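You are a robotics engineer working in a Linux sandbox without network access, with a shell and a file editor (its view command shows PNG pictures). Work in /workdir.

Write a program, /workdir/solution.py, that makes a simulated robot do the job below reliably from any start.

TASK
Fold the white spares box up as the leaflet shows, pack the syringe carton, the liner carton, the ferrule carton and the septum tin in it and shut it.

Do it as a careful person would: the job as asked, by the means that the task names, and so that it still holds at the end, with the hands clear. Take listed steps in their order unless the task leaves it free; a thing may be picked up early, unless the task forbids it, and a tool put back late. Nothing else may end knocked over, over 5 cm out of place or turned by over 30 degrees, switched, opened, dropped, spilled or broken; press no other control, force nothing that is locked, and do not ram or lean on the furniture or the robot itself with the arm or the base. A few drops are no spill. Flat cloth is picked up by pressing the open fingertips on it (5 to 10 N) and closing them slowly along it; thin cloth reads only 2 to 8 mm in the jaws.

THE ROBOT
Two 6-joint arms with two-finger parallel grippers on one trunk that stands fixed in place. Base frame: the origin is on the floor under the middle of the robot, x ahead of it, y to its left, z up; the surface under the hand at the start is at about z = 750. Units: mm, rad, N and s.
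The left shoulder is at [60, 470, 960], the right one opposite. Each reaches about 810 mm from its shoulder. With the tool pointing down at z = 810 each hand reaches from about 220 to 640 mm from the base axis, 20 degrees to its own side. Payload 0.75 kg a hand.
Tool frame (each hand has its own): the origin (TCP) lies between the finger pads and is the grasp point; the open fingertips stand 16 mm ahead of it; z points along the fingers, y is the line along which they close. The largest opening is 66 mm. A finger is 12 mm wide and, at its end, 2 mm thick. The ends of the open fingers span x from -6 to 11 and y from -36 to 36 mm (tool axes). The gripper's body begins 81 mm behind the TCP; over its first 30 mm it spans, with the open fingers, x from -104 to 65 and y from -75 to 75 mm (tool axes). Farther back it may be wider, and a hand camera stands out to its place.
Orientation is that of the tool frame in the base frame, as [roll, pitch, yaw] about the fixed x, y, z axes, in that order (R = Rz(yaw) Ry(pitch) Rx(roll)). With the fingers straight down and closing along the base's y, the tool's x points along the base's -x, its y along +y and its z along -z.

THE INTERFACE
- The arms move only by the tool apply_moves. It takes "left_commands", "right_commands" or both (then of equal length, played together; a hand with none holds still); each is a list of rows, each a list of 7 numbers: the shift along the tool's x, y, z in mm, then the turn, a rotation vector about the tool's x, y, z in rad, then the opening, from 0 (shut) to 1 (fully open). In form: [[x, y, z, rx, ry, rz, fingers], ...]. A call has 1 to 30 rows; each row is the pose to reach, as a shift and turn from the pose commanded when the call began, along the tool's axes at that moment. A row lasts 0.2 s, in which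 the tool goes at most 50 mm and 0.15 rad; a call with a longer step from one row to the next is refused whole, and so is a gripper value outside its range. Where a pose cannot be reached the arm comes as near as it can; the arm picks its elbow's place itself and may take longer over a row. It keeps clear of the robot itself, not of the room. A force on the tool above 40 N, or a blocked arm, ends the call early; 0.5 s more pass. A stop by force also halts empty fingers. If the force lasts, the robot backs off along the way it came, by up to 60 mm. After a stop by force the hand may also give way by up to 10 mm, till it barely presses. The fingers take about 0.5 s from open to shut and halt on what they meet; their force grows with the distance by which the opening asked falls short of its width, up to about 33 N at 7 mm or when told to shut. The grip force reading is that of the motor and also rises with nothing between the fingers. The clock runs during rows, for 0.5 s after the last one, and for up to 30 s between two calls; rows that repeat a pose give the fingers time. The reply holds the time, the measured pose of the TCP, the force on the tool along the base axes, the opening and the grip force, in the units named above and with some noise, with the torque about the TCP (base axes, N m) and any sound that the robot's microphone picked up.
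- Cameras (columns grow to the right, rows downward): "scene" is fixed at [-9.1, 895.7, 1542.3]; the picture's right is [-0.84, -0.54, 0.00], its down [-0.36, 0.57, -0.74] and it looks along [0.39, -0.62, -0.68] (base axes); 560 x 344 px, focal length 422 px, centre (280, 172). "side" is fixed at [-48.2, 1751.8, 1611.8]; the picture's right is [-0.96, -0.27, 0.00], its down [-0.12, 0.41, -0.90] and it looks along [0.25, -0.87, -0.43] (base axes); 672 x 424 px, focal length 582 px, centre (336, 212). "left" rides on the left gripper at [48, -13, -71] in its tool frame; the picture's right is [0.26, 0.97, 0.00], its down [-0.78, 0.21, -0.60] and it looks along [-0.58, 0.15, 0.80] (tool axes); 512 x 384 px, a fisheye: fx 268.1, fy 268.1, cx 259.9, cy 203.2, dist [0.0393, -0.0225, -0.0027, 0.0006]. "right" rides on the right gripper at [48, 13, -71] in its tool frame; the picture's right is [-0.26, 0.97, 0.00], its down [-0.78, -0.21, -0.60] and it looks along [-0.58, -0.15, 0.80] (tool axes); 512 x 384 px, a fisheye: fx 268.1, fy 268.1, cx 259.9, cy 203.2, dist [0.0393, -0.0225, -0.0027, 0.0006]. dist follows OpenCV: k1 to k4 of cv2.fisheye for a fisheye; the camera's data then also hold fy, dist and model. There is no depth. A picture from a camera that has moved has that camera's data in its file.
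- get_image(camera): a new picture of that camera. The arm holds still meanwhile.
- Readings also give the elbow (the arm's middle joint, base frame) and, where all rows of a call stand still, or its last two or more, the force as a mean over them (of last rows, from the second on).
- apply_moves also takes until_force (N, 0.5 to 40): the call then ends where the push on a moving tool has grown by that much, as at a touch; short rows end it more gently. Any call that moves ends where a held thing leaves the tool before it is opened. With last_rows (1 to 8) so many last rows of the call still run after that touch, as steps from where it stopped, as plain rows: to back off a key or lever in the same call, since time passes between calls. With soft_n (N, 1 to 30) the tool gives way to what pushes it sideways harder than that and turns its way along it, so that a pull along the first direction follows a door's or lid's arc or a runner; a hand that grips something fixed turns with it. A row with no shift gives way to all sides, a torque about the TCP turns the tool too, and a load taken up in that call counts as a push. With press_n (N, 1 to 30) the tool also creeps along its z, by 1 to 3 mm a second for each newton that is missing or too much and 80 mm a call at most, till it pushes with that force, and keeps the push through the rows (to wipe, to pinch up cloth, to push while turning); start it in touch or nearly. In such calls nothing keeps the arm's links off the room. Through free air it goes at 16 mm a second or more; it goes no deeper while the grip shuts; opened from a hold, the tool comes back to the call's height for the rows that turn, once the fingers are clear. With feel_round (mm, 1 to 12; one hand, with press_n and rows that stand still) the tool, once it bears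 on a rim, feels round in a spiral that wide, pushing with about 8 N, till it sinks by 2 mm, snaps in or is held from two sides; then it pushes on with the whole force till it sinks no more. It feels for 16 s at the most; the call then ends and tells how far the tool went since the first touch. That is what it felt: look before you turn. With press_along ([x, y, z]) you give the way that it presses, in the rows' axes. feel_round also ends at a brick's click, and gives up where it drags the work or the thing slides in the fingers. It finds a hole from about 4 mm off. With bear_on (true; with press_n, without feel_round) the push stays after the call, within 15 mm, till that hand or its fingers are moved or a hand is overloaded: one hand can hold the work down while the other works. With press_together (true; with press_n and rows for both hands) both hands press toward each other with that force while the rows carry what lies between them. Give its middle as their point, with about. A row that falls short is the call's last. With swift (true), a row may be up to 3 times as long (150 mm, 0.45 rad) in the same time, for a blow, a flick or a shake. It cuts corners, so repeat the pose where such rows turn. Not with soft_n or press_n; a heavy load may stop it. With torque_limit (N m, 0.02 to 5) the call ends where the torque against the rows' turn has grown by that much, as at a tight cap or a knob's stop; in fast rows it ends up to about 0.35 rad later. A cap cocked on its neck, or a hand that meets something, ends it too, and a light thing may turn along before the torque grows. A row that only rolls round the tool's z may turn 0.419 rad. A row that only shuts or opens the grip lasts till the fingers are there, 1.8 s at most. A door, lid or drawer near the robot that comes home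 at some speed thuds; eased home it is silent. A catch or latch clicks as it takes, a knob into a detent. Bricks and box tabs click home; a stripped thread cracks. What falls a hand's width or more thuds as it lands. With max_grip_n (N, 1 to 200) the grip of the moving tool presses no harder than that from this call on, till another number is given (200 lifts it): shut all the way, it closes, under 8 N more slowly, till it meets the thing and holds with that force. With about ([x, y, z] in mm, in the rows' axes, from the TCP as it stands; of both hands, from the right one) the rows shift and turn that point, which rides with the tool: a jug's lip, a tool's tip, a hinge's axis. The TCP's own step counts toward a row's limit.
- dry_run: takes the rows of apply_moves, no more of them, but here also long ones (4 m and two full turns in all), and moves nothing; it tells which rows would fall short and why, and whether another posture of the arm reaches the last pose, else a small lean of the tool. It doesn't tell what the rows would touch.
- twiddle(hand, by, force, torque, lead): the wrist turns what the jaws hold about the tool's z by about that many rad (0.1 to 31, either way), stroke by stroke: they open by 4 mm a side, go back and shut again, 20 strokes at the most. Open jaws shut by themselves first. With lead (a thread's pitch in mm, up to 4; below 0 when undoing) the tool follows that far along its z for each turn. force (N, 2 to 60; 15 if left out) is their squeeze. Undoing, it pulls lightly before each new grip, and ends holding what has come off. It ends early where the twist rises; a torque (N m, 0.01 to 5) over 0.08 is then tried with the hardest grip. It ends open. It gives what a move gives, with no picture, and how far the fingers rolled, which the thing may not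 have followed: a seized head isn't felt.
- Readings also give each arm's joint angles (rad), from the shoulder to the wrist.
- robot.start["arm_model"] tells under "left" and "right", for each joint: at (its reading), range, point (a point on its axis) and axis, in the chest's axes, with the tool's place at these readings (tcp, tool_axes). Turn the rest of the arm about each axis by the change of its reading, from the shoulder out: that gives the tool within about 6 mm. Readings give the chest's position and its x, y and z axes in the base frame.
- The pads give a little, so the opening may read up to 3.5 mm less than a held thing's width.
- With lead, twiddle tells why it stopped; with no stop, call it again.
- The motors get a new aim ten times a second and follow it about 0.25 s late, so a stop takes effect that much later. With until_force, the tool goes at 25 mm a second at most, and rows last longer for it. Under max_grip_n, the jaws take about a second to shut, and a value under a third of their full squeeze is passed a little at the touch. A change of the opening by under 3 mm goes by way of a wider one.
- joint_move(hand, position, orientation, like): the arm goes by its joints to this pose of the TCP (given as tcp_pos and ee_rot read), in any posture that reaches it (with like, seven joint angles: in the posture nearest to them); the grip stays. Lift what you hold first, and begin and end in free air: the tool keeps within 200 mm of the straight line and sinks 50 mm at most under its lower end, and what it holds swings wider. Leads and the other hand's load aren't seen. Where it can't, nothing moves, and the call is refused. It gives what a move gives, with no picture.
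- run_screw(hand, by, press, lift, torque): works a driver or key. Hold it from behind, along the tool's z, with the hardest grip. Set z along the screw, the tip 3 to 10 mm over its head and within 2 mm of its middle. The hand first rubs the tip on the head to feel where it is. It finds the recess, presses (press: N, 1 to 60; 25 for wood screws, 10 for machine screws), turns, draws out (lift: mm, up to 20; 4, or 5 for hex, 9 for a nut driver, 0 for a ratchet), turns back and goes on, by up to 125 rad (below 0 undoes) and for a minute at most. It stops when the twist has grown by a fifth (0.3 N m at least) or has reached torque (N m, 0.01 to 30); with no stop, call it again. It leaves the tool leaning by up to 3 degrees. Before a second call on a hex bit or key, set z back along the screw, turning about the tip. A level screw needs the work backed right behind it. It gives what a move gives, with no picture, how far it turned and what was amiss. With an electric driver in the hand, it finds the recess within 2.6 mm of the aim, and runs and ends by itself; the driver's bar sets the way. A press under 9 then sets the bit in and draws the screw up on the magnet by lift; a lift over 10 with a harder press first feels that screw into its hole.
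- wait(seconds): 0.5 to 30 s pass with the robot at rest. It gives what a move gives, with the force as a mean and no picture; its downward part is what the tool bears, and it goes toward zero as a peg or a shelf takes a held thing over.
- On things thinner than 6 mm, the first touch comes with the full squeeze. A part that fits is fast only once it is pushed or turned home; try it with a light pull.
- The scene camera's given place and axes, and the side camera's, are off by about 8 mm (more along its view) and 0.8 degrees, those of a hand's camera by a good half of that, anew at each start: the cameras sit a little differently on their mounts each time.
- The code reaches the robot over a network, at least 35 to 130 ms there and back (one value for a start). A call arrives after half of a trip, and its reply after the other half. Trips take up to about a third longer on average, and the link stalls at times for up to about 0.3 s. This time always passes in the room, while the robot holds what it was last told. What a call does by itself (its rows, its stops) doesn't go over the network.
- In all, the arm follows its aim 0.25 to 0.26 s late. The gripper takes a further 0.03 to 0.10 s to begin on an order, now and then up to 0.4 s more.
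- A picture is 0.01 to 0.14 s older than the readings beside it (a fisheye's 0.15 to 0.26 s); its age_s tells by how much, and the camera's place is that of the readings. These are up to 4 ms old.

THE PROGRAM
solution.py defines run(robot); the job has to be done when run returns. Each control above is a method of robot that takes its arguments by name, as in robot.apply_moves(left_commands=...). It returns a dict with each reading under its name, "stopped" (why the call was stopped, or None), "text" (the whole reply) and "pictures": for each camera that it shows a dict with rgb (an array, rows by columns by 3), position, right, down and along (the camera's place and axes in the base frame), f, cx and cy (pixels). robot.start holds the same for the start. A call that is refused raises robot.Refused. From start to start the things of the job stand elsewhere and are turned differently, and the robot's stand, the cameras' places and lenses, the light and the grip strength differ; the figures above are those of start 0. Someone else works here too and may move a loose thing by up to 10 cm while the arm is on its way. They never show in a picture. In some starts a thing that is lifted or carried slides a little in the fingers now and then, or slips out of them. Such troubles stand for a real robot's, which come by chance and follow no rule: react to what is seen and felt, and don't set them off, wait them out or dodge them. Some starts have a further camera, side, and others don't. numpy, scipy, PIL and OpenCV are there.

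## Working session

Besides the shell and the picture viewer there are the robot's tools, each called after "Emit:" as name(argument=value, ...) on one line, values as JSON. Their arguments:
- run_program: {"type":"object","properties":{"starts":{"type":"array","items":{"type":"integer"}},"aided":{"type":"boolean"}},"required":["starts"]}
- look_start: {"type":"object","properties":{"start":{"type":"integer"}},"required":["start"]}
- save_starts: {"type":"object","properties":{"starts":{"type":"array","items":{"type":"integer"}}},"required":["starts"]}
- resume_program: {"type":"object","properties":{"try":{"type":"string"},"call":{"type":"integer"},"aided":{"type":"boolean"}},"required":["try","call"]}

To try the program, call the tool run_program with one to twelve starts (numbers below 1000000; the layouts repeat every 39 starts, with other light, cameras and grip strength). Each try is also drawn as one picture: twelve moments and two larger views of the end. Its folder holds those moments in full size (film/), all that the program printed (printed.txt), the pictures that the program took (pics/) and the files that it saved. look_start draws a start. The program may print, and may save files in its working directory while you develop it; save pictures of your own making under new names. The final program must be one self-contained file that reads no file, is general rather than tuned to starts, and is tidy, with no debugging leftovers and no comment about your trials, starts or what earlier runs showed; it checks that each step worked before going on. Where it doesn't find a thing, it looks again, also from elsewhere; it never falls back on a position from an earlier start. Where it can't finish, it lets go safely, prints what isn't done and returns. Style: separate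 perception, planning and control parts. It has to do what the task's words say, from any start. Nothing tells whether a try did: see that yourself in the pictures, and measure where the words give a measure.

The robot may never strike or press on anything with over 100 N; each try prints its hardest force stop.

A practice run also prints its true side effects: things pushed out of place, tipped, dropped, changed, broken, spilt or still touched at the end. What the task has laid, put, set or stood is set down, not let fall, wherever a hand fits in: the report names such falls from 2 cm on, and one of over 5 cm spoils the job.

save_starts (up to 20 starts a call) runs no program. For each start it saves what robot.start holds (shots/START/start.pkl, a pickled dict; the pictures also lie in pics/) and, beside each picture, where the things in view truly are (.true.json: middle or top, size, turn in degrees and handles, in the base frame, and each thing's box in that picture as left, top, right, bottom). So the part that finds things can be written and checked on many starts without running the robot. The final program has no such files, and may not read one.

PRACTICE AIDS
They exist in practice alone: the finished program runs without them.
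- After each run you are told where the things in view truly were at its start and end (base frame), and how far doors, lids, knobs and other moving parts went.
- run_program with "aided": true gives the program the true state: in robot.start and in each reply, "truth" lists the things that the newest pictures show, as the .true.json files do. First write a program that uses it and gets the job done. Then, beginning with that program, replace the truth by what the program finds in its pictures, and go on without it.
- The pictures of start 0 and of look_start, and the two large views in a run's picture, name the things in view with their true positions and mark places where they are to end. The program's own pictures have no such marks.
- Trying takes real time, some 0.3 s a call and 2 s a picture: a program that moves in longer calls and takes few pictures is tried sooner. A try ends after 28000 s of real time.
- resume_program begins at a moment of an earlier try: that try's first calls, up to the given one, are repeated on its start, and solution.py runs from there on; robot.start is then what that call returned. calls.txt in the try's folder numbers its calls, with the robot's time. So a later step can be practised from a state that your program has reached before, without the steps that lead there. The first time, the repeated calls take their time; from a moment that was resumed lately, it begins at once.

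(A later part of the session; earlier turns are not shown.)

```bash
cd /workdir; cat new/i_fold.py; for s in 1108 1265 1162; do echo == $s; cat runs/101_start$s/printed.txt | head -40; done
```

```text
# =====================================================================================
# Control: folding
# =====================================================================================

class Folder(Worker):
    """Raises flat flaps from the bench and bends them far enough for them to stay."""

    RAISED = 19.5       # from this angle on a fingertip fits under a flap's edge
    FORK_TILT = -14     # leaning away from the crease keeps the fingers from wedging on a low flap

    def crease(self, name, tilts, leans=(0,)):
        """Gives a function for the crease at the box's place, with the turn of the hand that suits these tilts."""
        ways = [((flip, lean), abs(lean) * 1.5) for lean in leans for flip in (1, -1)]

        def path(way):
            crease = Crease(self.floor, name, way[0], lean=way[1])
            return [crease.step(xz(25 - 0.9 * t, 5 + 0.3 * t), t, 50 - 0.8 * t) for t in tilts]

        flip, lean = ways[self.bench.choose(self.left, ways, path)][0]
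        return lambda: Crease(self.floor, name, flip, lean=lean)

    def look_at_flap(self, name, most):
        crease = self.crease(name, range(-5, 31, 5))
        self.look(self.left, lambda: crease().step(xz(PANELS[name].length - 20, 95), 0, FULL_OPENING),
                  7.0, **{name: np.arange(0, most + 1, 10)})
        return self.angle(name)

    def pinch(self, name):
        """Sets one fingertip on the panel beside the crease and the other on the bench beside the flap's edge,
        squeezes the flap between them and rolls the hand, so that the edge is lifted."""
        arm, robot, crease = self.left, self.robot, self.crease(name, range(-5, 31, 5))()
        n, roll = crease.length * cos(self.angle(name)), 30 if name == "side_r" else 36
        opening, tilt, beside = min(FULL_OPENING, n + 18.5), -4.6, xz(n + 3.5, -CARD / 2)
        robot.travel(arm, [crease.step(beside + z * Z, tilt, opening, OUTER) for z in (30, 7)], speed=100)
        push = robot.press(arm, lambda push: crease.step(beside, tilt, opening, OUTER, push), 22, 14)
        moments = []
        for _ in range(12):
            tilt += 0.45
            robot.move(arm, [crease.step(beside, tilt, opening, OUTER, push)])
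            moments.append(crease.frame[:3, 1] @ arm.torque)
            inner, outer = crease.fingertips(arm.pose, arm.width)
            if len(moments) > 1 and (moments[-1] > min(np.median(moments[:-1]) + 0.45, 0.5) or inner[2] - outer[2] < 2.1):
                break
        squeeze = max(3.1, outer[0] - n + 6.5)
        shut = opening - squeeze
        robot.move(arm, [Step(crease.tool(beside - 0.6 * squeeze * X, tilt, opening - 0.6 * squeeze, OUTER), shut, push)], rest=1)
        pivot, inset = crease.fingertips(arm.aim.T, arm.width + 1)[0], arm.width + 1 - n

        def rolled(by, lift=0):
            span = inset * cos(by) + np.sqrt(n * n - (inset * sin(by))**2)
            return crease.tool(pivot + xz(-by / 12, lift), tilt + by, span, INNER)

        turns = (1, 2.5, 4.5, 7, 10, 14, *np.arange(roll, 16, -5)[::-1])
        robot.move(arm, [Step(rolled(by), shut, push) for by in turns], turn=28)
        if arm.squeeze > 1.5:
            robot.wait(3)
        robot.move(arm, [Step(rolled(roll, 3), shut), Step(rolled(roll, 14), FULL_OPENING),
                         crease.step(xz(n / 2, 60), 0.6 * roll, FULL_OPENING)], speed=100)
        self.tracker.expect(name, 18, 8)

    def fork(self, crease):
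        """Slips a finger under the raised edge and shuts on the flap while standing it up, till it lies
        along the fingers or is wedged between them. Gives the hold's radius."""
        arm, robot, angle, tilt = self.left, self.robot, self.angle(crease.name), self.FORK_TILT
        down, outward = xz(sin(tilt), -cos(tilt)), xz(cos(tilt), sin(tilt))

        def tip(a):
            return crease.on_flap(a, crease.length, CARD / 2) + drop * down

        def span(a):
            return (drop * cos(a - tilt) + CARD) / sin(a - tilt)

        def holding(a, squeeze):
            return Step(crease.tool(tip(a), tilt, span(a), OUTER), max(span(a) - squeeze, 0.0), np.interp(a, (38, 60), (0, 5)))

        drop = min((crease.on_flap(angle, crease.length, CARD / 2)[2] - 2.5) / cos(tilt), 22)
        opening = span(angle) + 22
        beside = crease.step(tip(angle) + 7 * outward + 1.8 * Z, tilt, opening, OUTER)
        robot.go(arm, beside.drawn_back(60))
        robot.travel(arm, [beside.drawn_back(mm) for mm in (20, 5)], speed=100)
        robot.move(arm, [beside, holding(angle, -4), holding(angle, 1)], speed=25, rest=1)
        robot.move(arm, [holding(a, 3 + 4 * t) for t, a in zip(np.linspace(0, 1, 12), np.linspace(angle, 90 + tilt, 12))],
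                   speed=30, rest=2, late=True)
        if not 0.7 < arm.width < 10.5:
            raise Trouble(f"no hold on {crease.name}")
        return crease.length - drop

    def bend(self, crease, radius, top):
        """Turns a flap that the fingers have forked about its crease, holds it there a while and lets it go."""
        def holding(a, push=0.0):
            return crease.step(crease.on_flap(a, radius), a - 90, push=push)

        arm, robot, rest = self.left, self.robot, spring_back(top)
        robot.move(arm, [holding(a, 4) for a in np.linspace(90, top, 7)], turn=25, rest=1)
        robot.wait(5)
        robot.move(arm, [holding(a) for a in np.linspace(top, max(rest, 90 + self.FORK_TILT), 7)[1:]], turn=25)
        self.tracker.expect(crease.name, rest, 5)
        self.release(arm, back=50)

    def fold_side(self, name, place):
        self.bring_to(place(), 30)
        if self.angle(name) < self.RAISED:
            return self.pinch(name)
        crease = self.crease(name, range(self.FORK_TILT, 57, 7), (0, -10, 10, -18, 18))()
        self.bend(crease, self.fork(crease), 146)

    def stand_side(self, name, place):
        self.bring_to(place(), 15)
        self.until(lambda: self.look_at_flap(name, 90) > 75, lambda: self.fold_side(name, place), 12, "fold a side up")

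    def roll(self, name, top, hold, rest):
        """Takes an ear or a wing by its edge and turns it about its crease, far beyond where it is to rest."""
        grip = self.take(name, lambda grip: [grip.step()] + grip.path({name: top}))
        self.robot.move(self.left, grip.path({name: top}, push=3 if name.startswith("ear") else 0), rest=1)
        self.robot.wait(hold)
        self.robot.move(self.left, [grip.step({name: a}) for a in np.linspace(top, rest, 7)[1:]])
        self.tracker.expect(name, rest, 6)
        self.release(self.left)

    def look_at_ear(self, name):
        middle = PANELS[name].hinge * (0.2, 0.7, 0) + 110 * Z
        self.look(self.left, lambda: self.in_box(middle, -Z, Y), 6.0, **{name: np.arange(0, 101, 10)})
        return self.angle(name)

    def turn_ear_in(self, name, least):
        def turn():
            within_reach = self.ease_of_holding(name, lambda grip: [grip.step()] + grip.path({name: 166})) > 0.15
            self.bring_to(self.bench.place_for_ears(), 32 if within_reach else 10)
            self.roll(name, 166, 3, 88)

        self.until(lambda: self.look_at_ear(name) > least, turn, 4, "turn an ear in", act_first=True)

    def fold_sides_and_ears(self):
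        self.stand_side("side_r", lambda: self.bench.place_for_right_side(yaw_of(self.floor)))
        self.stand_side("side_l", self.bench.place_for_left_side)
        for name, least in (("ear_lb", 60), ("ear_rb", 60), ("ear_rf", 78), ("ear_lf", 78)):
            self.turn_ear_in(name, least)


class FrontWall(Worker):
    """The left hand pins the box while the right one sweeps the front wall up and over. Then the left hand
    shuts the double wall, and the right one presses its tabs home."""

    FOLDS = ("front", "top", "inner")
    RISING = [(12, 3, 3), (25, 6, 5), (40, 7, 6), (55, 7, 6), (70, 7, 6), (82, 8, 7)]
    BENDING = [(92, 18, 10), (95, 38, 12), (93, 56, 14), (90, 72, 16), (88, 86, 16)]
    LOW_ENOUGH = 53.0       # the height of a fingertip on the inner wall when the ears lie nearly flat

    def __init__(self, robot, bench):
        super().__init__(robot, bench)
        self.bent = False

    def state(self):
        return vec(*(self.angle(name) for name in self.FOLDS))

    def expect_wall(self, state, spread):
        for name, angle in zip(self.FOLDS, state):
            self.tracker.expect(name, angle, spread)

    def finger(self, point, opening, push=0.0):
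        """A step for the right hand's lower fingertip."""
        return Crease(self.floor, "front", -1, along=-55).step(point, SLANT, opening, OUTER, push)

    def on_wall(self, state, gap=0.0):
        """The right hand's lower fingertip on the inner wall, near its free edge."""
        slope = sum(state)
        point = front_point(*state, np.interp(slope, (20, 60), (35, 39)), CARD / 2 + gap)
        thickness = Crease.on_flap(180 + SLANT, 2.4) * (slope > 180 + SLANT)
        push = 0 if gap else np.interp(slope, (138, 185), (0, 10))
        return self.finger(point + thickness, np.interp(slope, (20, 70), (60, 28)), push)

    def astride(self, x, z, opening, push=0.0):
        """A step for the left hand's inner fingertip."""
        return Crease(self.floor, "front", -1, along=48, lean=-22).step(xz(x, z), 0, opening, INNER, push)

    def see(self):
        """Both hands look at the wall."""
        guesses = [{"front": front} for front in range(0, 61, 12)]
        if self.bent:
            states = [(front, *curl) for front in (25, 52) for curl in ((5, 2), (30, 5), (50, 20), (45, 50))] + [(90, 82, 97)]
            guesses = [dict(zip(self.FOLDS, state)) for state in states]
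        self.look(self.left, lambda: self.over_box(110, 170), guesses=guesses)
        self.look(self.right, lambda: self.finger(xz(160, 85), FULL_OPENING), 1.5, guesses)

    def pin_floor(self):
        def pin(height, push=0.0):
            return self.in_box((-25, 12, CARD + height), (0, -0.42, -1), Y, 20, push=push)

        self.robot.go(self.left, pin(90))
        self.robot.travel(self.left, [pin(7)], speed=100)
        self.robot.press(self.left, lambda push: pin(0, push), 16, 14)

    def unpin_floor(self):
        self.robot.move(self.left, [self.left.aim.raised(80)])

    def slip_under(self):
        """The left hand lifts the box by a side, and sets it down with the flat wall on the right hand's lower finger."""
        def finger(beyond, z):
            return self.finger(xz(front_point(*self.state(), PANELS["inner"].length)[0] + beyond, z), FULL_OPENING)

        self.look(self.right, lambda: finger(35, 35), 1.0)
        self.robot.travel(self.right, [finger(10, 20), finger(10, 5)], speed=80)
        grip = self.take("side_l", lambda grip: [grip.step(), grip.step().raised(32)])
        self.robot.move(self.left, [grip.step().raised(32)], speed=60, rest=1, carrying=True)
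        self.robot.move(self.right, [finger(-16, 4)], speed=50, rest=1)
        self.robot.move(self.left, [grip.step()], speed=40, rest=1)
        self.release(self.left)

    def approach_wall(self):
        """Brings the right hand's lower fingertip beside the raised wall."""
        self.robot.go(self.right, self.on_wall(self.state(), 14).drawn_back(30))
        self.robot.travel(self.right, [self.on_wall(self.state(), 6)], speed=60)

    def sweep_path(self):
        """The states of the wall on its way up and over, as far as the right arm reaches; and whether that is all the way."""
        now = self.state()
        states = [np.maximum(state, now) for state in self.RISING + self.BENDING if state[0] > now[0] + 3]
        if self.bent and now[1:].sum() > 35:
            end = vec(89, max(now[1] + 10, 102 - now[2]), now[2] + 10)
            states = [now + t * (end - now) for t in np.linspace(0.2, 1, 5)]
        reached = list(itertools.takewhile(lambda state: self.bench.ease(self.right, [self.on_wall(state)]) > 0.02, states))
        if len(reached) == len(states):
            return states, True
        return [state for state in reached if state[0] < 75], False

    def raise_partly(self, states):
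        """Creases the wall so that it stays raised, and the box can go nearer to the right arm."""
        self.robot.move(self.right, [self.on_wall(state) for state in states], speed=60, rest=1)
        self.robot.wait(3)
        self.robot.move(self.right, [self.on_wall(state, 5) for state in states[::-1] if state[0] > 20], speed=90)
        self.robot.move(self.right, [self.right.aim.drawn_back(50)])
        self.tracker.expect("front", spring_back(states[-1][0]), 8)

    def sweep(self, states):
        """Pushes the wall hard against the ears, whose edges then make both of its upper creases bend.
        Ears that are dragged inward hold the wall high; the fingertip then draws back till they slip flat."""
        right, robot, crease = self.right, self.robot, Crease(self.floor, "front", -1)
        self.bent, robot.clicks = True, 0
        self.expect_wall((52, 50, 25), 5)
        robot.move(right, [self.on_wall(state) for state in states], speed=50, rest=1)
        robot.insist(right, self.on_wall(states[-1]), 8)
        start, aim = crease.fingertips(right.pose, right.width)[1], right.aim
        for mm in range(5, 21, 3):
            tip = crease.fingertips(right.pose, right.width)[1]
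            if tip[2] > self.LOW_ENOUGH and tip[0] - start[0] < 10:
                robot.move(right, [Step(pose(None, mm * crease.frame[:3, 0]) @ aim.T, aim.opening, aim.push)], speed=12, rest=1)

    def shut_wall(self):
        """The left hand goes down astride the double wall, takes the inner wall over from the right hand and swings it home."""
        left, robot = self.left, self.robot
        robot.go(left, self.astride(-41, 80, 56))
        robot.travel(left, [self.astride(-41, 62, 56)], speed=70)
        robot.move(left, [self.astride(-41, 38, 50, 4)], speed=30, rest=1)
        robot.insist(left, self.astride(-36, 26, 43, 4), 10, speed=25)
        robot.move(self.right, [self.right.aim.raised(8), self.finger(xz(-26, 66), 28)], speed=50)
        shutting = [self.astride(-27, 19, 32), self.astride(-16, 17, 20), self.astride(-6.5, 18, 6)]
        robot.move(left, shutting, speed=20, rest=3, late=True)

    def free_tabs(self):
        """Tabs that jam on the floor slip on when the box is lifted a little by the squeezed wall."""
        for height, opening in ((21, 4), (24, 2), (27, 0)):
            if self.left.width > 11.5:
                self.robot.move(self.left, [self.astride(-6.5, height, opening)], speed=15, rest=5)

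    def press_home(self):
        """The right hand presses the wall's ridge down while the left one works its sides, till both tabs click."""
        def beside(opening):
            self.robot.move(self.left, [self.astride(-3.4 - opening / 2, 17, opening)], rest=4)

        self.free_tabs()
        for push in (8, 16, 24, 32, 40):
            if self.robot.clicks < 2:
                beside(11.5)
                if self.right.force[2] < 26:
                    self.robot.move(self.right, [self.finger(xz(-26, 48), 28, push)], speed=25, rest=2)
            if self.robot.clicks < 2:
                beside(6)

    def rock(self):
        """Tips the shut wall outward and back, which frees tabs that stand on the floor beside their slots."""
        frame = Crease(self.floor, "front").frame

        def tipped(angle, opening):
            return Step(frame @ pose(rot(Y, angle)) @ inv(frame) @ self.astride(-3.4 - opening / 2, 17, opening).T, opening)

        self.robot.move(self.right, [self.finger(xz(-26, 66), 28)], speed=40)
        rocking = [tipped(0, 6), tipped(10, 6), tipped(10, 14), tipped(0, 14), tipped(0, 11.5)]
        self.robot.move(self.left, rocking, speed=10, turn=12, rest=2)

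    def latch(self):
        self.press_home()
        for _ in range(2):
            if self.robot.clicks < 2 and self.left.width < 12.5:
                self.rock()
                self.press_home()
        self.robot.move(self.right, [self.right.aim.raised(15), self.finger(xz(40, 100), 28)], speed=80)
        self.release(self.left, 40, 80)
        self.expect_wall((90, 82, 97) if self.robot.clicks else (52, 45, 50), 3)
        for name in ("side_l", "side_r", "ear_lf", "ear_rf"):
            self.tracker.expect(name, 89, 2 if self.robot.clicks else 5)

    def looks_shut(self):
        return self.angle("front") > 82 and self.angle("top") + self.angle("inner") > 150

    def latch_anew(self):
        self.robot.go(self.right, self.finger(xz(-26, 80), 28))
        self.robot.go(self.left, self.astride(-20, 80, 33))
        self.robot.move(self.left, [self.astride(-20, 21, 33)], speed=40, rest=1)
        self.latch()

    def roll_over(self):
        if self.looks_shut():
            return self.latch_anew()
        flat = self.state()[0] < 13
        place = self.bench.place_for_front(self.state()[0])
        if not self.is_at(place, 25 if flat or self.sweep_path()[1] else 10):
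            self.park(self.right)
            self.bring_to(place, 10)
            self.see()
        states, all_the_way = self.sweep_path()
        if not states:
            raise Trouble("the right arm has no room at the front wall")
        if flat:
            self.slip_under()
        self.pin_floor()
        if not flat:
            self.approach_wall()
        if not all_the_way:
            self.raise_partly(states)
            return self.unpin_floor()
        self.sweep(states)
        self.unpin_floor()
        self.shut_wall()
        self.latch()

    def locked(self):
        """Whether both tabs have clicked and the rolled wall stays shut with the hands off it."""
        self.see()
        return self.looks_shut() and self.robot.clicks >= 2

    def fold(self):
        self.bring_to(self.bench.place_for_front(0))
        self.until(self.locked, self.roll_over, 6, "lock the front wall", act_first=True)
== 1108
Trying again to lock the front wall: left hand out of reach, approached as far as the arm can: row 6 (row 6: the arm would meet the other arm; short by 3.0 mm and 0.07 rad)
Trying again to lock the front wall: stopped in row 4 (left hand): the force on the tool passed its limit at 40 N (the readings are from after the stop); the commanded pose is now the measured one
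Trying again to lock the front wall: stopped in row 4 (left hand): the force on the tool passed its limit at 40 N (the readings are from after the stop); the commanded pose is now the measured one
Trying again to lock the front wall: stopped in row 4 (left hand): the force on the tool passed its limit at 40 N (the readings are from after the stop); the commanded pose is now the measured one
Trying again to lock the front wall: stopped in row 4 (left hand): the force on the tool passed its limit at 41 N (the readings are from after the stop); the commanded pose is now the measured one
Trouble in locking the front wall: could not lock the front wall
Trying again to lock the front wall: stopped in row 2 (left hand): the force on the tool passed its limit at 40 N (the readings are from after the stop); the commanded pose is now the measured one
Trying again to lock the front wall: stopped in row 4 (left hand): the force on the tool passed its limit at 42 N (the readings are from after the stop); the commanded pose is now the measured one
Trying again to lock the front wall: stopped in row 4 (left hand): the force on the tool passed its limit at 40 N (the readings are from after the stop); the commanded pose is now the measured one
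Trying again to lock the front wall: stopped in row 4 (left hand): the force on the tool passed its limit at 40 N (the readings are from after the stop); the commanded pose is now the measured one
Trying again to lock the front wall: stopped in row 2 (left hand): the force on the tool passed its limit at 51 N (the readings are from after the stop); the commanded pose is now the measured one
Trying again to lock the front wall: stopped in row 4 (left hand): the force on the tool passed its limit at 42 N (the readings are from after the stop); the commanded pose is now the measured one
Trouble in locking the front wall: could not lock the front wall
Not done: locking the front wall, raising the back wall, folding the wings and the flap, packing the four things, shutting the lid
== 1265
Trying again to lock the front wall: stopped in row 4 (left hand): the force on the tool passed its limit at 40 N (the readings are from after the stop); the commanded pose is now the measured one
Trying again to lock the front wall: stopped in row 2 (left hand): the force on the tool passed its limit at 41 N (the readings are from after the stop); the commanded pose is now the measured one
Trying again to lock the front wall: stopped in row 4 (left hand): the force on the tool passed its limit at 40 N (the readings are from after the stop); the commanded pose is now the measured one
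Trying again to lock the front wall: stopped in row 3 (left hand): the force on the tool passed its limit at 40 N (the readings are from after the stop); the commanded pose is now the measured one
Trying again to lock the front wall: stopped in row 3 (left hand): the force on the tool passed its limit at 42 N (the readings are from after the stop); the commanded pose is now the measured one
Trouble in locking the front wall: could not lock the front wall
Trying again to lock the front wall: stopped in row 4 (left hand): the force on the tool passed its limit at 40 N (the readings are from after the stop); the commanded pose is now the measured one
Trying again to lock the front wall: stopped in row 4 (left hand): the force on the tool passed its limit at 40 N (the readings are from after the stop); the commanded pose is now the measured one
Trying again to lock the front wall: stopped in row 2 (left hand): the force on the tool passed its limit at 40 N (the readings are from after the stop); the commanded pose is now the measured one
Trying again to lock the front wall: stopped in row 4 (left hand): the force on the tool passed its limit at 40 N (the readings are from after the stop); the commanded pose is now the measured one
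Trying again to lock the front wall: stopped in row 2 (left hand): the force on the tool passed its limit at 40 N (the readings are from after the stop); the commanded pose is now the measured one
Trying again to lock the front wall: stopped in row 2 (left hand): the force on the tool passed its limit at 40 N (the readings are from after the stop); the commanded pose is now the measured one
Trouble in locking the front wall: could not lock the front wall
Not done: locking the front wall, raising the back wall, folding the wings and the flap, packing the four things, shutting the lid
== 1162
Trying again to lock the front wall: stopped in row 4 (left hand): the force on the tool passed its limit at 40 N (the readings are from after the stop); the commanded pose is now the measured one
Trying again to pack the ferrule carton: no hold on the ferrule carton
Trying again to shut the lid: stopped in row 8 (right hand): the force on the tool passed its limit at 40 N (the readings are from after the stop); the commanded pose is now the measured one
Trying again to shut the lid: stopped in row 16 (left hand): the force on the tool passed its limit at 40 N (the readings are from after the stop); the commanded pose is now the measured one
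Trouble in shutting the lid: could not shut the lid
Trouble in shutting the lid: could not shut the lid
Not done: shutting the lid
```

View /workdir/runs/101_start1265/film.png

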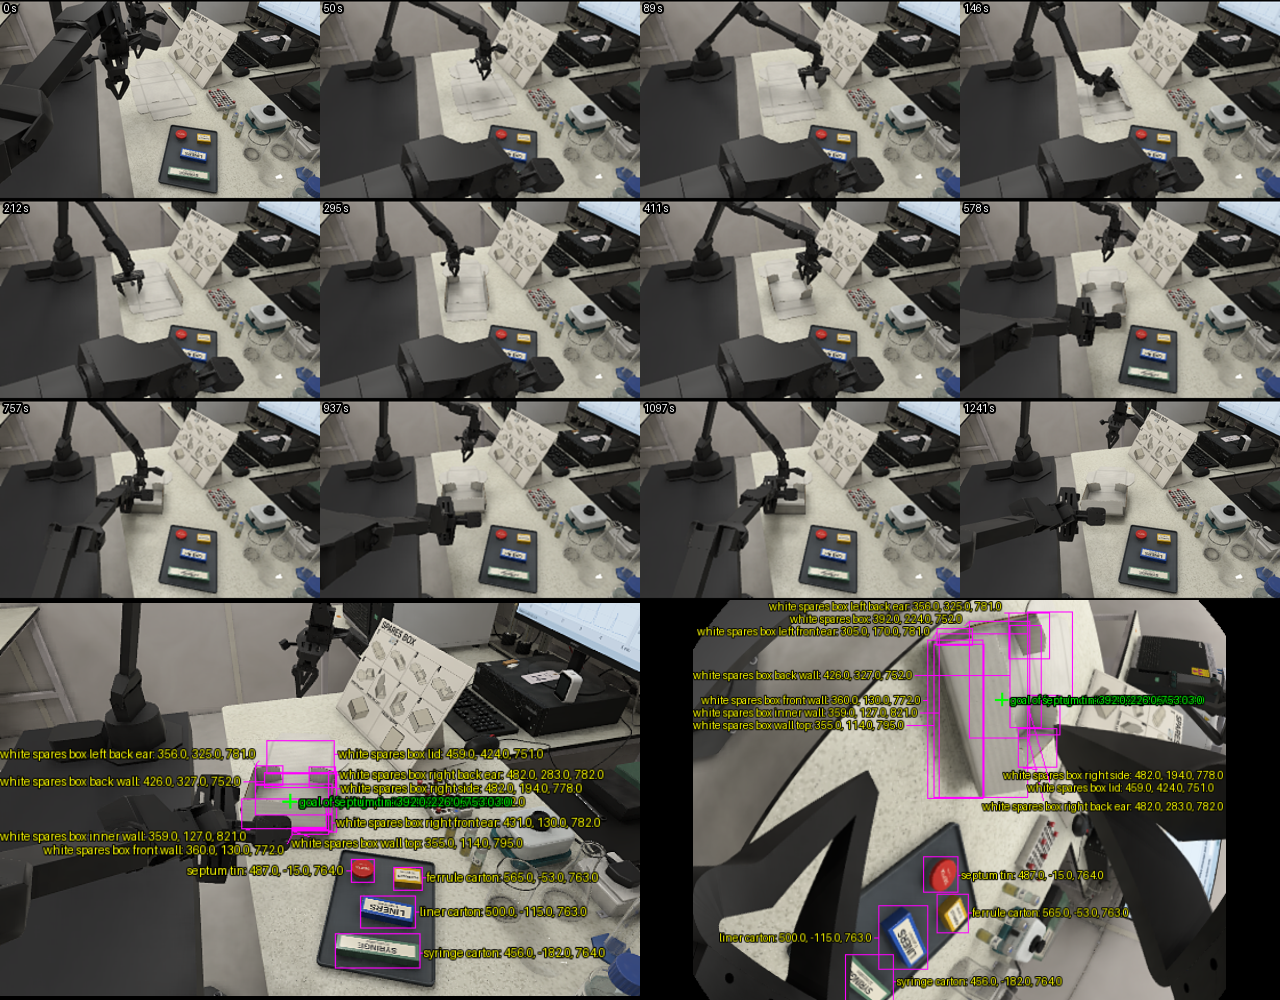

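View /workdir/runs/101_start1162/film.png

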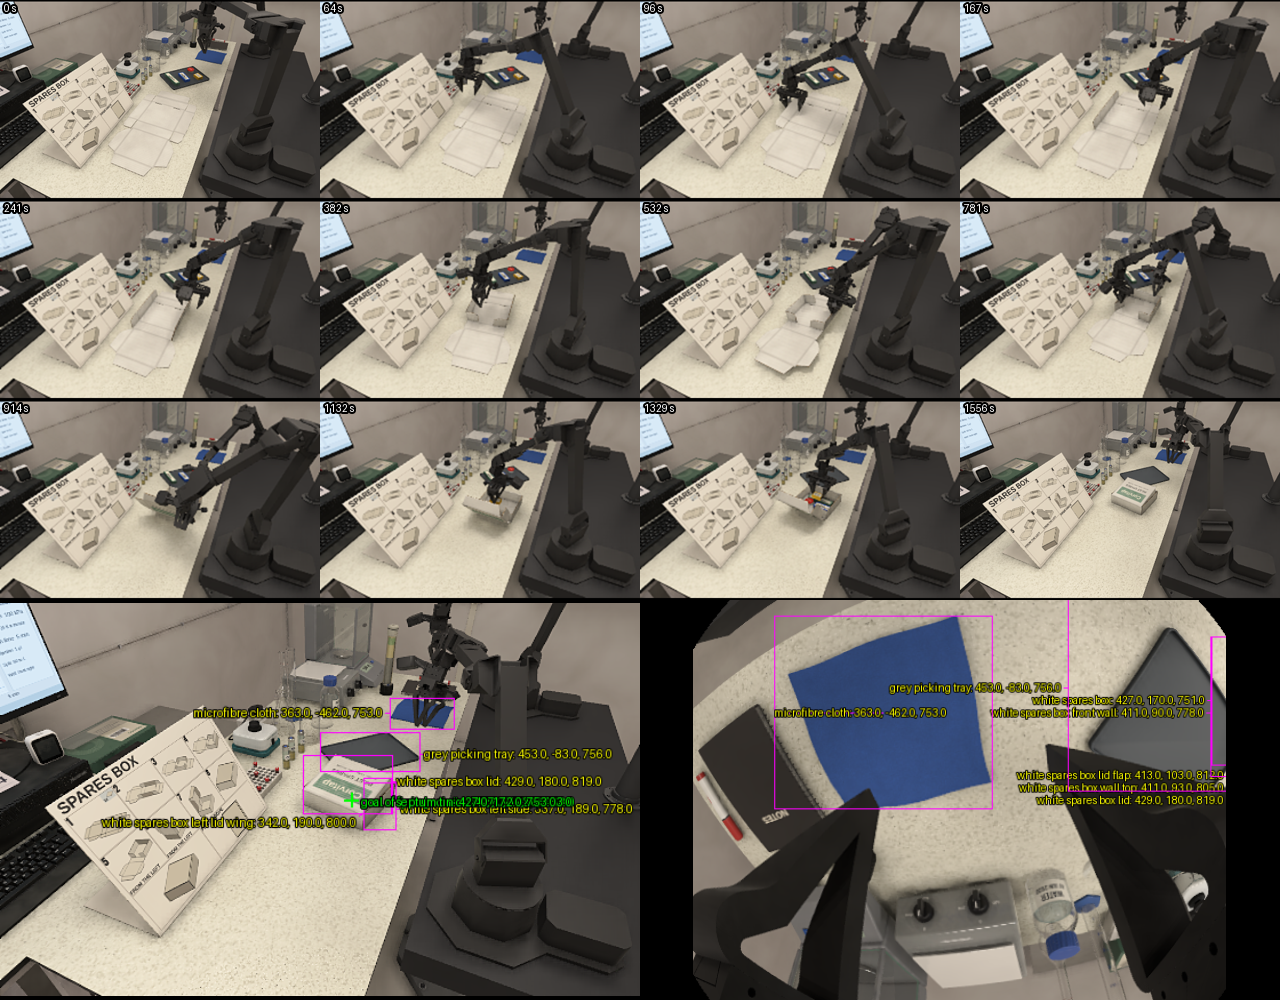

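```bash
cd /workdir; ls runs/101_start1265 | head; grep -n -i "stop" runs/101_start1265/calls.txt | head -5; wc -l runs/101_start1265/calls.txt; awk 'NR>=170 && NR<=260' runs/101_start1265/calls.txt | cut -c1-260
```

```text
calls.txt
film
film.png
pics
printed.txt
solution.py
624 runs/101_start1265/calls.txt
170 327.9 s apply_moves
171 329.1 s apply_moves
172 330.2 s apply_moves
173 332.1 s apply_moves
174 332.2 s get_image
175 335.5 s apply_moves
176 335.7 s get_image
177 341.0 s apply_moves
178 341.1 s get_image
179 343.3 s apply_moves
180 344.6 s apply_moves
181 346.6 s apply_moves
182 347.9 s apply_moves
183 349.0 s apply_moves
184 352.8 s apply_moves
185 353.0 s get_image
186 357.6 s apply_moves
187 357.7 s get_image
188 359.8 s apply_moves
189 361.1 s apply_moves
190 365.8 s apply_moves
191 370.3 s apply_moves
192 373.9 s wait
193 377.0 s apply_moves
194 378.2 s apply_moves
195 379.5 s apply_moves
196 381.3 s apply_moves
197 381.5 s get_image
198 390.0 s apply_moves
199 390.1 s get_image
200 395.6 s apply_moves
201 395.8 s get_image
202 397.9 s apply_moves
203 399.2 s apply_moves
204 401.2 s apply_moves
205 402.5 s apply_moves
206 403.7 s apply_moves
207 407.6 s apply_moves
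208 407.7 s get_image
209 410.4 s apply_moves
210 410.8 s get_image
211 412.8 s apply_moves
212 414.1 s apply_moves
213 419.4 s apply_moves
214 423.0 s wait
215 426.1 s apply_moves
216 427.1 s apply_moves
217 428.4 s apply_moves
218 430.2 s apply_moves
219 430.4 s get_image
220 435.7 s apply_moves
221 435.9 s get_image
222 440.9 s apply_moves
223 442.2 s apply_moves
224 446.9 s apply_moves
225 451.4 s apply_moves
226 455.0 s wait
227 458.1 s apply_moves
228 459.3 s apply_moves
229 460.4 s apply_moves
230 462.2 s apply_moves
231 462.4 s get_image
232 470.8 s apply_moves
233 471.0 s get_image
234 478.5 s apply_moves
235 478.7 s get_image
236 480.8 s apply_moves
237 482.1 s apply_moves
238 484.1 s apply_moves
239 485.4 s apply_moves
240 486.5 s apply_moves
241 490.3 s apply_moves
242 490.5 s get_image
243 494.7 s apply_moves
244 498.6 s apply_moves
245 498.7 s get_image
246 500.4 s apply_moves
247 504.3 s apply_moves
248 504.4 s get_image
249 506.5 s apply_moves
250 507.8 s apply_moves
251 509.2 s apply_moves
252 510.7 s apply_moves
253 512.3 s apply_moves
254 513.6 s apply_moves
255 514.6 s apply_moves
256 518.7 s apply_moves
257 520.5 s apply_moves
258 522.0 s apply_moves
259 525.1 s apply_moves
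260 528.7 s wait
```

```bash
cd /workdir; cat new/g_arm.py; grep -n "class Packing" -A110 new/f_plan.py; grep -n "def place_for_front" -A32 new/*.py; grep -n "def is_at" -A8 new/h_work.py; grep -n "def until" -A25 new/h_work.py
```

```text
# =====================================================================================
# Control: true poses become rows, with the joints' lag and the wanted push allowed for
# =====================================================================================

class Arm:
    """One arm. Friction keeps each joint short of its command, by an amount that is learnt on the way."""

    GIVE = vec(0, 1 / 520e3, 1 / 450e3, 0, 0, 0)    # rad per N mm

    def __init__(self, start, side, chain, eye):
        self.side, self.chain, self.eye = side, chain, eye
        self.read(start)
        self.command = chain.forward(self.q)
        self.aim = Step(self.pose, FULL_OPENING)
        self.q_aim, self.way, self.learnt = self.q.copy(), np.zeros(6), np.zeros((2, 6))
        self.load = None        # the outline of what it carries, in the tool's frame

    def read(self, reply):
        T = pose(Rotation.from_euler("xyz", reply[self.side + "_ee_rot"]).as_matrix(), reply[self.side + "_tcp_pos"])
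        rough = np.array(reply[self.side + "_joint angles"])[Chain.USED]
        fine = self.chain.inverse(T, rough)
        self.q = fine if fine is not None and np.abs(fine - rough).max() < 0.02 else rough
        self.width = reply[self.side + "_grip_width"]
        self.squeeze = reply[self.side + "_gripper_force"]
        self.force, self.torque = (np.array(reply[self.side + key]) for key in ("_wrist_force", "_wrist_torque"))

    @property
    def pose(self):
        return self.eye.tool(self.q)

    def halted(self):
        """After a stop the commanded pose is the measured one."""
        self.command, self.q_aim, self.aim = self.chain.forward(self.q), self.q, Step(self.pose, self.aim.opening)

    def _shares(self):
        return np.array([1 + self.way, 1 - self.way]) / 2

    def lag(self, q):
        """By how much (rad) each joint stays off its command, for the way in which it last moved."""
        weight = self.eye.loads(q)[0]
        usual = np.array([[-2.5, 4, -6, -3, 0, -3], [2.2, 6.5 * weight, 8, 3, 6, 3]]) / 1000
        return ((usual + self.learnt) * self._shares()).sum(0)

    def bend(self, q, step):
        """By how much (rad) the joints must be aimed beyond a step for the tool to push down there."""
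        return -step.push * self.chain.jacobian(q, apply(step.T, TIP * Z))[2] * self.GIVE

    def learn(self, gain):
        self.learnt += gain * self._shares() * np.clip(self.q - self.q_aim, -0.015, 0.015)

    def posture(self, T):
        """The joints for a pose, with the wrist bent the usual way if its limits allow; None out of reach."""
        q = self.eye.joints(T, np.zeros(6))
        if q is None:
            return None
        flipped = self.eye.joints(T, q * (1, 1, 1, 1, -1, 1) - np.pi * np.sign(q) * (0, 0, 0, 1, 0, 1))
        return max((wrap(p, 2 * np.pi) for p in (q, flipped)), key=lambda p: min(self.chain.margin(p), 0.5) + 0.2 * (p[4] > 0))

    def joints_for(self, step, near):
        q = self.eye.joints(step.T, near)
        if q is None:
            raise Trouble(f"the {self.side} arm cannot reach {step.T[:3, 3].round()}")
        return q

    def sample(self, steps, speed, turn):
        """Steps for single rows, at speed mm and turn degrees a second at the most, and with no joint racing."""
        rows, last, q = [], self.aim, self.q_aim
        for step in steps:
            q, before = self.joints_for(step, q), q
            opening = last.opening if step.opening is None else step.opening
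            move = to_six(inv(last.T) @ step.T)
            shift = np.linalg.norm(step.T[:3, 3] - last.T[:3, 3]) + 0.4 * abs(step.push - last.push)
            seconds = max(shift / speed, np.degrees(np.linalg.norm(move[3:])) / turn, np.abs(q - before).max() / 2)
            n = max(1, int(np.ceil(seconds / 0.2 - 1e-6)))
            rows += [Step(blend(last.T, step.T, t), opening if opening == 0 else last.opening + t * (opening - last.opening),
                          last.push + t * (step.push - last.push)) for t in np.arange(1, n + 1) / n]
            last = rows[-1]
        return rows

    def commands(self, steps):
        """The poses to command and the openings, one for each step."""
        planned, q = [], self.q_aim
        for step in steps:
            q = self.joints_for(step, q)
            if self.chain.margin(q) < 0.01:
                raise Trouble(f"a joint of the {self.side} arm is at its limit")
            planned.append(q)
        out = []
        for step, q in zip(steps, planned):
            self.way = np.clip(self.way + (q - self.q_aim) / 0.0015, -1, 1)
            if step.push > 2:
                self.way[1] = 1
            out.append((self.chain.forward(q - self.lag(q) + self.bend(q, step)), step.opening))
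            self.q_aim, self.aim = q, step
        return out


class Robot:
    """Both arms and their cameras."""

    def __init__(self, robot):
        self.robot = robot
        chains = {side: Chain(robot.start, side) for side in ("left", "right")}
        self.tracker = Tracker(chains)
        self.arms = {side: Arm(robot.start, side, chains[side], self.tracker.eyes[side]) for side in chains}
        self.left, self.right = self.arms["left"], self.arms["right"]
        self.reply, self.clicks = robot.start, 0

    def _took(self, reply):
        self.reply = reply
        self.clicks += sum(line.count("click") for line in reply["text"].split("\n") if line.startswith("heard"))
        for arm in self.arms.values():
            arm.read(reply)

    def _order(self, control, **arguments):
        try:
            self._took(getattr(self.robot, control)(**arguments))
        except self.robot.Refused as refusal:
            raise Trouble(str(refusal)) from refusal

    def _play(self, plans, carrying):
        """Sends each arm's commanded poses, in calls of at most 30 rows. Card that leaves the jaws ends a call,
        and the rest is then sent anew; that is trouble only while something is carried."""
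        length = max(len(p) for p in plans.values())
        rows = self._rows({arm: p + p[-1:] * (length - len(p)) for arm, p in plans.items()})
        while True:
            total = len(next(iter(rows.values())))
            n = -(-total // -(-total // 30))
            call = {arm.side + "_commands": [[*map(float, to_six(inv(arm.command) @ T)), float(np.clip(w / FULL_OPENING, 0, 1))]
                                             for T, w in r[:n]] for arm, r in rows.items()}
            self._order("apply_moves", **call)
            stopped = self.reply["stopped"]
            if stopped and (carrying or "left the tool" not in stopped or any(arm.load is not None for arm in plans)):
                for arm in self.arms.values():
                    arm.halted()
                raise Trouble(stopped)
            if stopped:
                n = max(0, int(re.search(r"row (\d+)", stopped + " row 1").group(1)) - 2)
                for arm in self.arms.values():
                    rows.setdefault(arm, [(arm.command, arm.aim.opening)] * total)
                    arm.command = arm.chain.forward(arm.q)
                rows = self._rows({arm: r[n:] for arm, r in rows.items()})
                continue
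            for arm, r in rows.items():
                arm.command = r[n - 1][0]
            for line in self.reply["text"].split("\n"):
                if "out of reach" in line:
                    raise Trouble(line)
            if n == total:
                break
            rows = {arm: r[n:] for arm, r in rows.items()}
        for arm in plans:
            arm.q_aim = arm.chain.inverse(arm.chain.forward(arm.q_aim), arm.q)

    @staticmethod
    def _rows(plans):
        """Splits commanded poses into steps that are short enough for a row."""
        rows = {arm: [] for arm in plans}
        for k in range(len(next(iter(plans.values())))):
            before = {arm: p[k - 1][0] if k else arm.command for arm, p in plans.items()}
            moves = [to_six(inv(before[arm]) @ p[k][0]) for arm, p in plans.items()]
            n = int(max(max(np.linalg.norm(m[:3]) / 46, np.linalg.norm(m[3:]) / 0.14) for m in moves)) + 1
            for arm, p in plans.items():
                rows[arm] += [(blend(before[arm], p[k][0], t), p[k][1]) for t in np.arange(1, n + 1) / n]
        return rows

    def move(self, arm, steps, speed=150, turn=35, rest=0, late=False, carrying=False):
        self.move_both({arm: steps}, speed, turn, rest, late, carrying)

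    def move_both(self, paths, speed=150, turn=35, rest=0, late=False, carrying=False):
        """With late, the fingers get their orders a row later, and so keep in step with the slower arm."""
        plans = {}
        for arm, steps in paths.items():
            rows = arm.sample(steps, speed, turn)
            if late:
                rows = [Step(now.T, before.opening, now.push) for before, now in zip([arm.aim] + rows, rows)] + rows[-1:]
            plans[arm] = arm.commands(rows + rows[-1:] * rest)
        self._play(plans, carrying)

    def travel(self, arm, steps, speed=200, turn=38):
        """A move that ends in free air, where the joints' lag shows."""
        self.move(arm, steps, speed, turn, rest=1)
        arm.learn(0.5)

    def go(self, arm, step):
        """Goes to a step through free air, over the box."""
        panels = NAMES if arm.load is None else ("floor", "front", "top", "side_l", "side_r")
        self.travel(arm, way_through_air(arm, step, box_points(self.tracker.poses(), panels)), speed=220, turn=40)

    def press(self, arm, step, force, push):
        """Pushes down on something, harder until the force is felt. step gives the step for a push."""
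        self.move(arm, [step(push)], speed=25, rest=1)
        for _ in range(4):
            if arm.force[2] > force - 2:
                break
            push += min(force - arm.force[2], 8)
            self.move(arm, [step(push)], speed=25, rest=1)
        return push

    def insist(self, arm, step, most, speed=30):
        """Goes to a step against something that yields, by aiming up to so many mm beyond it."""
        beyond = np.zeros(3)
        for _ in range(4):
            self.move(arm, [Step(pose(None, beyond) @ step.T, step.opening, step.push)], speed=speed, rest=1)
            short = step.T[:3, 3] - arm.pose[:3, 3]
            if np.linalg.norm(short) < 3 or np.linalg.norm(beyond) > most - 1:
                break
            beyond += short
            beyond *= min(1, most / np.linalg.norm(beyond))

    def open(self, arm, opening, rest=2):
        """Moves the fingers alone."""
        self.move(arm, [Step(arm.aim.T, opening, arm.aim.push)], rest=rest)

    def wait(self, seconds):
        self._order("wait", seconds=seconds)

    def jump(self, arm, T):
        """Goes to a pose by the joints, which also makes the commanded pose known."""
        q = arm.joints_for(Step(T), arm.q)
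        command = arm.chain.forward(q)
        self._order("joint_move", hand=arm.side, position=command[:3, 3].tolist(), like=np.insert(q, 2, 0.0).tolist(),
                    orientation=Rotation.from_matrix(command[:3, :3]).as_euler("xyz").tolist())
        arm.command, arm.q_aim, arm.aim = command, q, Step(T, arm.aim.opening)

    def picture(self, arm):
        return View(self.robot.get_image(camera=arm.side)["pictures"][arm.side])

    def shot(self, arm):
        view = self.picture(arm)
        return Shot(view, self.tracker.camera(view, arm.side, arm.q))
274:class Packing:
275-    """Where things are to go and how they are held, given the box and where the other things lie."""
276-
277-    WALLS = [((0, -78), (183, 10)), ((-62, 78), (60, 8)), ((62, 78), (60, 8)), ((-92, 0), (4, 163)), ((92, 0), (4, 163))]
278-    FINGER = [(0, 2.4, 5), (8, 5.6, 7), (15, 8.5, 9), (30, 14.6, 13), (48, 19, 14), (70, 24, 15)]
279-
280-    def __init__(self, bench, poses, others):
281-        self.bench, self.floor, self.others = bench, poses["floor"], others
282-        self.walls = [self.in_box(middle, 0, (*size, 55), 0.0) for middle, size in self.WALLS]
283-        self.inside = self.in_box((0, 2), 0, (180, 150, 55), 0.0)
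284-        self.lid = box_points(poses, ("lid", "wing_l", "wing_r", "flap"))
285-
286-    def in_box(self, middle, yaw, size, base=CARD):
287-        return Patch(apply(self.floor, (*middle, 0)), yaw_of(self.floor) + yaw, size, base)
288-
289-    def room(self, step):
290-        """How far the hand keeps from the box and the other things."""
291-        fingers = [(k * x, s * (step.opening / 2 + y), TIP - back)
292-                   for back, y, x in self.FINGER for k in (-1, 0, 1) for s in (-1, 1)]
293-        points = apply(step.T, np.vstack([fingers, hand_points(step.opening)[-BODY_POINTS:]]))
294-        to_lid = np.linalg.norm(points[:, None] - self.lid, axis=2).min() - 14
295-        return min([to_lid] + [block.distance(points).min() for block in self.walls + self.others])
296-
297-    def best_turn(self, arm, thing, hold, patch, gap):
298-        """Of the turns of a thing into itself the one that suits the arm best, after its merit."""
299-        def merit(turn):
300-            step = hold.around(patch, turn, gap)
301-            ease = self.bench.ease(arm, [step, step.raised(75)])
302-            return ease if ease < 0 else min(ease, 0.8 + min(self.room(step), 2) / 10)
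303-
304-        return max((merit(turn), turn) for turn in range(0, 360, 18 if thing.is_round else 180))
305-
306-    def transfer(self, arm, thing, origin, goal):
307-        """The best way to take a thing to a goal: merit, hold, turn at the origin, turn at the goal."""
308-        ways, ends = [], [(-25, 36), (25, -36)] if origin.size[0] > 120 else []
309-        for across in (1,) if thing.is_round or origin.size[0] > 56 else (1, 0):
310-            for tilt, off in [(tilt, 0) for tilt in (0, -10, 10, -20, 20, -30, 30, -40, 40)] + ends:
311-                hold = Hold(origin.size, across, tilt, off)
312-                taking, setting = self.best_turn(arm, thing, hold, origin, 6), self.best_turn(arm, thing, hold, goal, 2.5)
313-                ways.append((min(taking[0], setting[0]) - abs(tilt) / 100 - abs(off) / 150, hold, taking[1], setting[1]))
314-        return max(ways, key=lambda way: way[0])
315-
316-    def slot(self, thing, size):
317-        """A thing's place in the box: its own slot, or the nearest free one, or else on top of the others."""
318-        shifts = sorted(itertools.product(range(-100, 101, 4), repeat=2), key=lambda d: np.hypot(*d))
319-        for shift in shifts:
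320-            middle = np.add(thing.slot, shift)
321-            if np.all(np.abs(middle - (0, 9)) + np.divide(size[:2], 2) <= (77, 65)):
322-                patch = self.in_box(middle, 0, size)
323-                if all(patch.gap(other) > 1 for other in self.others):
324-                    return patch
325-        patch = self.in_box((0, 0), 0, size)
326-        patch.base = max(other.base + other.size[2] for other in self.others if patch.gap(other) < 2)
327-        return patch
328-
329-    def handover(self, arms, thing, origin):
330-        """A free place, on the tray or beside it, to which the one arm can bring a thing for the other, after its merit."""
331-        spots = itertools.product(np.arange(self.bench.edge + 40, 480, 15), range(-100, 141, 15), range(0, 180, 30))
332-        tray, best = self.bench.tray, (-np.inf, None)
333-        for x, y, yaw in sorted(spots, key=lambda s: np.hypot(s[0] - 330, 1.5 * (s[1] - 10))):
334-            spot = origin.at((x, y), yaw, self.bench.level_at((x, y, 0)))
335-            on_level = spot.corners()[:, 0].min() > self.bench.edge + 15 and (tray.holds(spot, 18) or tray.gap(spot) > 18)
336-            if on_level and all(spot.gap(other) > 16 for other in self.others) and self.inside.gap(spot) > 40:
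337-                merit = self.transfer(arms[0], thing, origin, spot)[0]
338-                if merit >= best[0]:
339-                    merit = min(merit, self.transfer(arms[1], thing, spot, self.slot(thing, origin.size))[0])
340-                best = max(best, (merit, spot), key=lambda option: option[0])
341-                if merit > 0.45:
342-                    break
343-        return best
344-
345-
346-class Closing:
347-    """Steps of both hands for shutting the lid, in the box's plane of symmetry."""
348-
349-    def __init__(self, floor, angles):
350-        self.floor, self.slope = floor, angles["back"] + 0.75 * angles["lid"]
351-
352-    def behind(self, y, z, tilt, finger=INNER):
353-        """The open left hand, one finger above the other; the lower one is the inner."""
354-        T = tool_pose((0, y, z), (0, -sin(tilt), -cos(tilt)), (0, -cos(tilt), sin(tilt)), FULL_OPENING, finger, -1)
355-        return Step(self.floor @ T, FULL_OPENING)
356-
357-    def in_front(self, y, z, tilt=50, push=0.0):
358-        """The open right hand, its fingers abreast."""
359-        T = tool_pose((0, y, z), (0, sin(tilt), -cos(tilt)), X, flip=-1)
360-        return Step(self.floor @ T, FULL_OPENING, push)
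361-
362-    def on_flap(self, lid, flap, gap=0.0):
363-        T = panel_poses(pose(), {"back": 90, "lid": lid, "flap": flap})["flap"]
364-        outward = -T[:3, 2]
365-        return self.in_front(*(apply(T, (0, 318, 0)) + outward * (gap + 4.8 * abs(outward @ (0, cos(50), sin(50)))))[1:])
366-
367-    def pushing_up(self):
368-        """The upper finger slides down the lid's back till the back wall stands; then the hand tips the lid over."""
369-        def under_lid(slope, r):
370-            y, z = Crease.on_flap(slope, r, 4)[::2]
371-            return self.behind(81.5 + y, z, 55 if slope < 60 else 58, OUTER)
372-
373-        start = self.slope - 10
374-        sliding = [under_lid(slope, r) for slope, r in ((60, 163), (72, 143)) if slope > start + 2]
375-        return ([under_lid(start - 4, 235), under_lid(start, 228), under_lid(start + 2, 188)] + sliding + [under_lid(85, 118)]
376-                + [self.behind(y, 35, tilt) for y, tilt in ((100, 58), (86, 58), (85, 48), (85, 39))])
new/f_plan.py:211:    def place_for_front(self, angle):
new/f_plan.py-212-        """A place as near to the right arm as the tray allows. A front wall that is raised may overhang the tray."""
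new/f_plan.py-213-        x, front, gap = (382, 192, 32) if angle < 13 else (362, np.interp(angle, (13, 25, 37), (192, 133, 99)), 8)
new/f_plan.py-214-        return self.clear_of_tray(max(self.edge + 112, x), 235, -10.0, 93, front, gap)
new/f_plan.py-215-
new/f_plan.py-216-    def place_for_lid(self):
new/f_plan.py-217-        return self.clear_of_tray(np.clip(self.edge + 135, 390, self.far - 138), 225, -5.0, 93, 85, 12)
new/f_plan.py-218-
new/f_plan.py-219-    def place_for_closing(self):
new/f_plan.py-220-        return self.clear_of_tray(max(self.edge + 108, 345), 215, -5.0, 93, 85, 8)
new/f_plan.py-221-
new/f_plan.py-222-    def tray_is_in_the_way(self):
new/f_plan.py-223-        return self.place_for_front(0)[1] > RIGHT_ARM_Y
new/f_plan.py-224-
new/f_plan.py-225-    def pushing_tray(self, mm, flip):
new/f_plan.py-226-        """The open fingers, abreast, push the tray by its rim: away from the box, and never toward the things at the back."""
new/f_plan.py-227-        sides = [(rot(Z, self.tray.yaw + 90 * k) @ X, self.tray.size[k % 2] / 2) for k in range(4)]
new/f_plan.py-228-        outward, half = max((side for side in sides if side[0][0] > -0.2), key=lambda side: side[0][1])
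new/f_plan.py-229-        touch = vec(*self.tray.middle, TABLE_Z) + (half + 7) * outward
new/f_plan.py-230-        return [Step(tool_pose(touch + gap * outward + z * Z, -Z, np.cross(Z, outward), flip=flip), FULL_OPENING)
new/f_plan.py-231-                for gap, z in ((15, 60), (15, 5), (-mm, 5), (10 - mm, 6), (10 - mm, 70))]
new/f_plan.py-232-
new/f_plan.py-233-
new/f_plan.py-234-def way_through_air(arm, target, obstacles):
new/f_plan.py-235-    """Steps to a target with the joints turning evenly, lifted where the hand would come near the box or the bench."""
new/f_plan.py-236-    q0, q1 = arm.q_aim, arm.posture(target.T)
new/f_plan.py-237-    if arm.chain.margin(q1) < 0.01:
new/f_plan.py-238-        raise Trouble(f"the {arm.side} arm cannot reach {target.T[:3, 3].round()}")
new/f_plan.py-239-    count = int(max(np.abs(q1 - q0).max() / 0.12, np.linalg.norm(target.T[:3, 3] - arm.aim.T[:3, 3]) / 18)) + 1
new/f_plan.py-240-    poses = [arm.eye.tool(q0 + t * (q1 - q0)) for t in np.linspace(0, 1, count + 1)]
new/f_plan.py-241-    hand, needed = hand_points(max(target.opening, arm.aim.opening)), []
new/f_plan.py-242-    if arm.load is not None:
new/f_plan.py-243-        hand = np.vstack([hand, arm.load])
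110:    def is_at(self, place, mm=12):
111-        return np.linalg.norm(self.floor[:2, 3] - place[:2]) < mm and abs(yaw_of(self.floor) - place[2]) < mm / 2
112-
113-    def drag(self, place):
114-        """Shifts the box to a place with the fingertips pressed on its floor."""
115-        arm, robot = self.left, self.robot
116-        self.look(arm, lambda: self.in_box((0, 0, 90), -Z, Y))
117-        robot.travel(arm, [self.in_box((0, 0, CARD + 7), -Z, Y)])
118-        robot.move(arm, [self.in_box((0, 0, CARD), -Z, Y, push=18)], speed=25, rest=1)
70:    def until(self, done, action, tries, aim, act_first=False):
71-        """Repeats an action till a check finds that it has worked."""
72-        for attempt in range(tries + 1):
73-            try:
74-                if not (act_first and attempt == 0) and done():
75-                    return
76-                if attempt < tries:
77-                    action()
78-            except Trouble as trouble:
79-                print(f"Trying again to {aim}: {trouble}")
80-                self.let_go()
81-        raise Trouble(f"could not {aim}")
82-
83-    def ease_of_holding(self, name, path):
84-        return max(self.bench.ease(self.left, path(grip)) for grip, _ in grips_on(self.floor, self.tracker.angles(), name))
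85-
86-    def take(self, name, path):
87-        """Takes hold of a panel with the left hand, in the way that suits a path best.
88-        After a miss it doubts the panel's angle."""
89-        def grips():
90-            return grips_on(self.floor, self.tracker.angles(), name)
91-
92-        def stand(grip):
93-            return grip.step(opening=40).drawn_back(60)
94-
95-        way = self.bench.choose(self.left, grips(), lambda grip: [stand(grip)] + path(grip))
```

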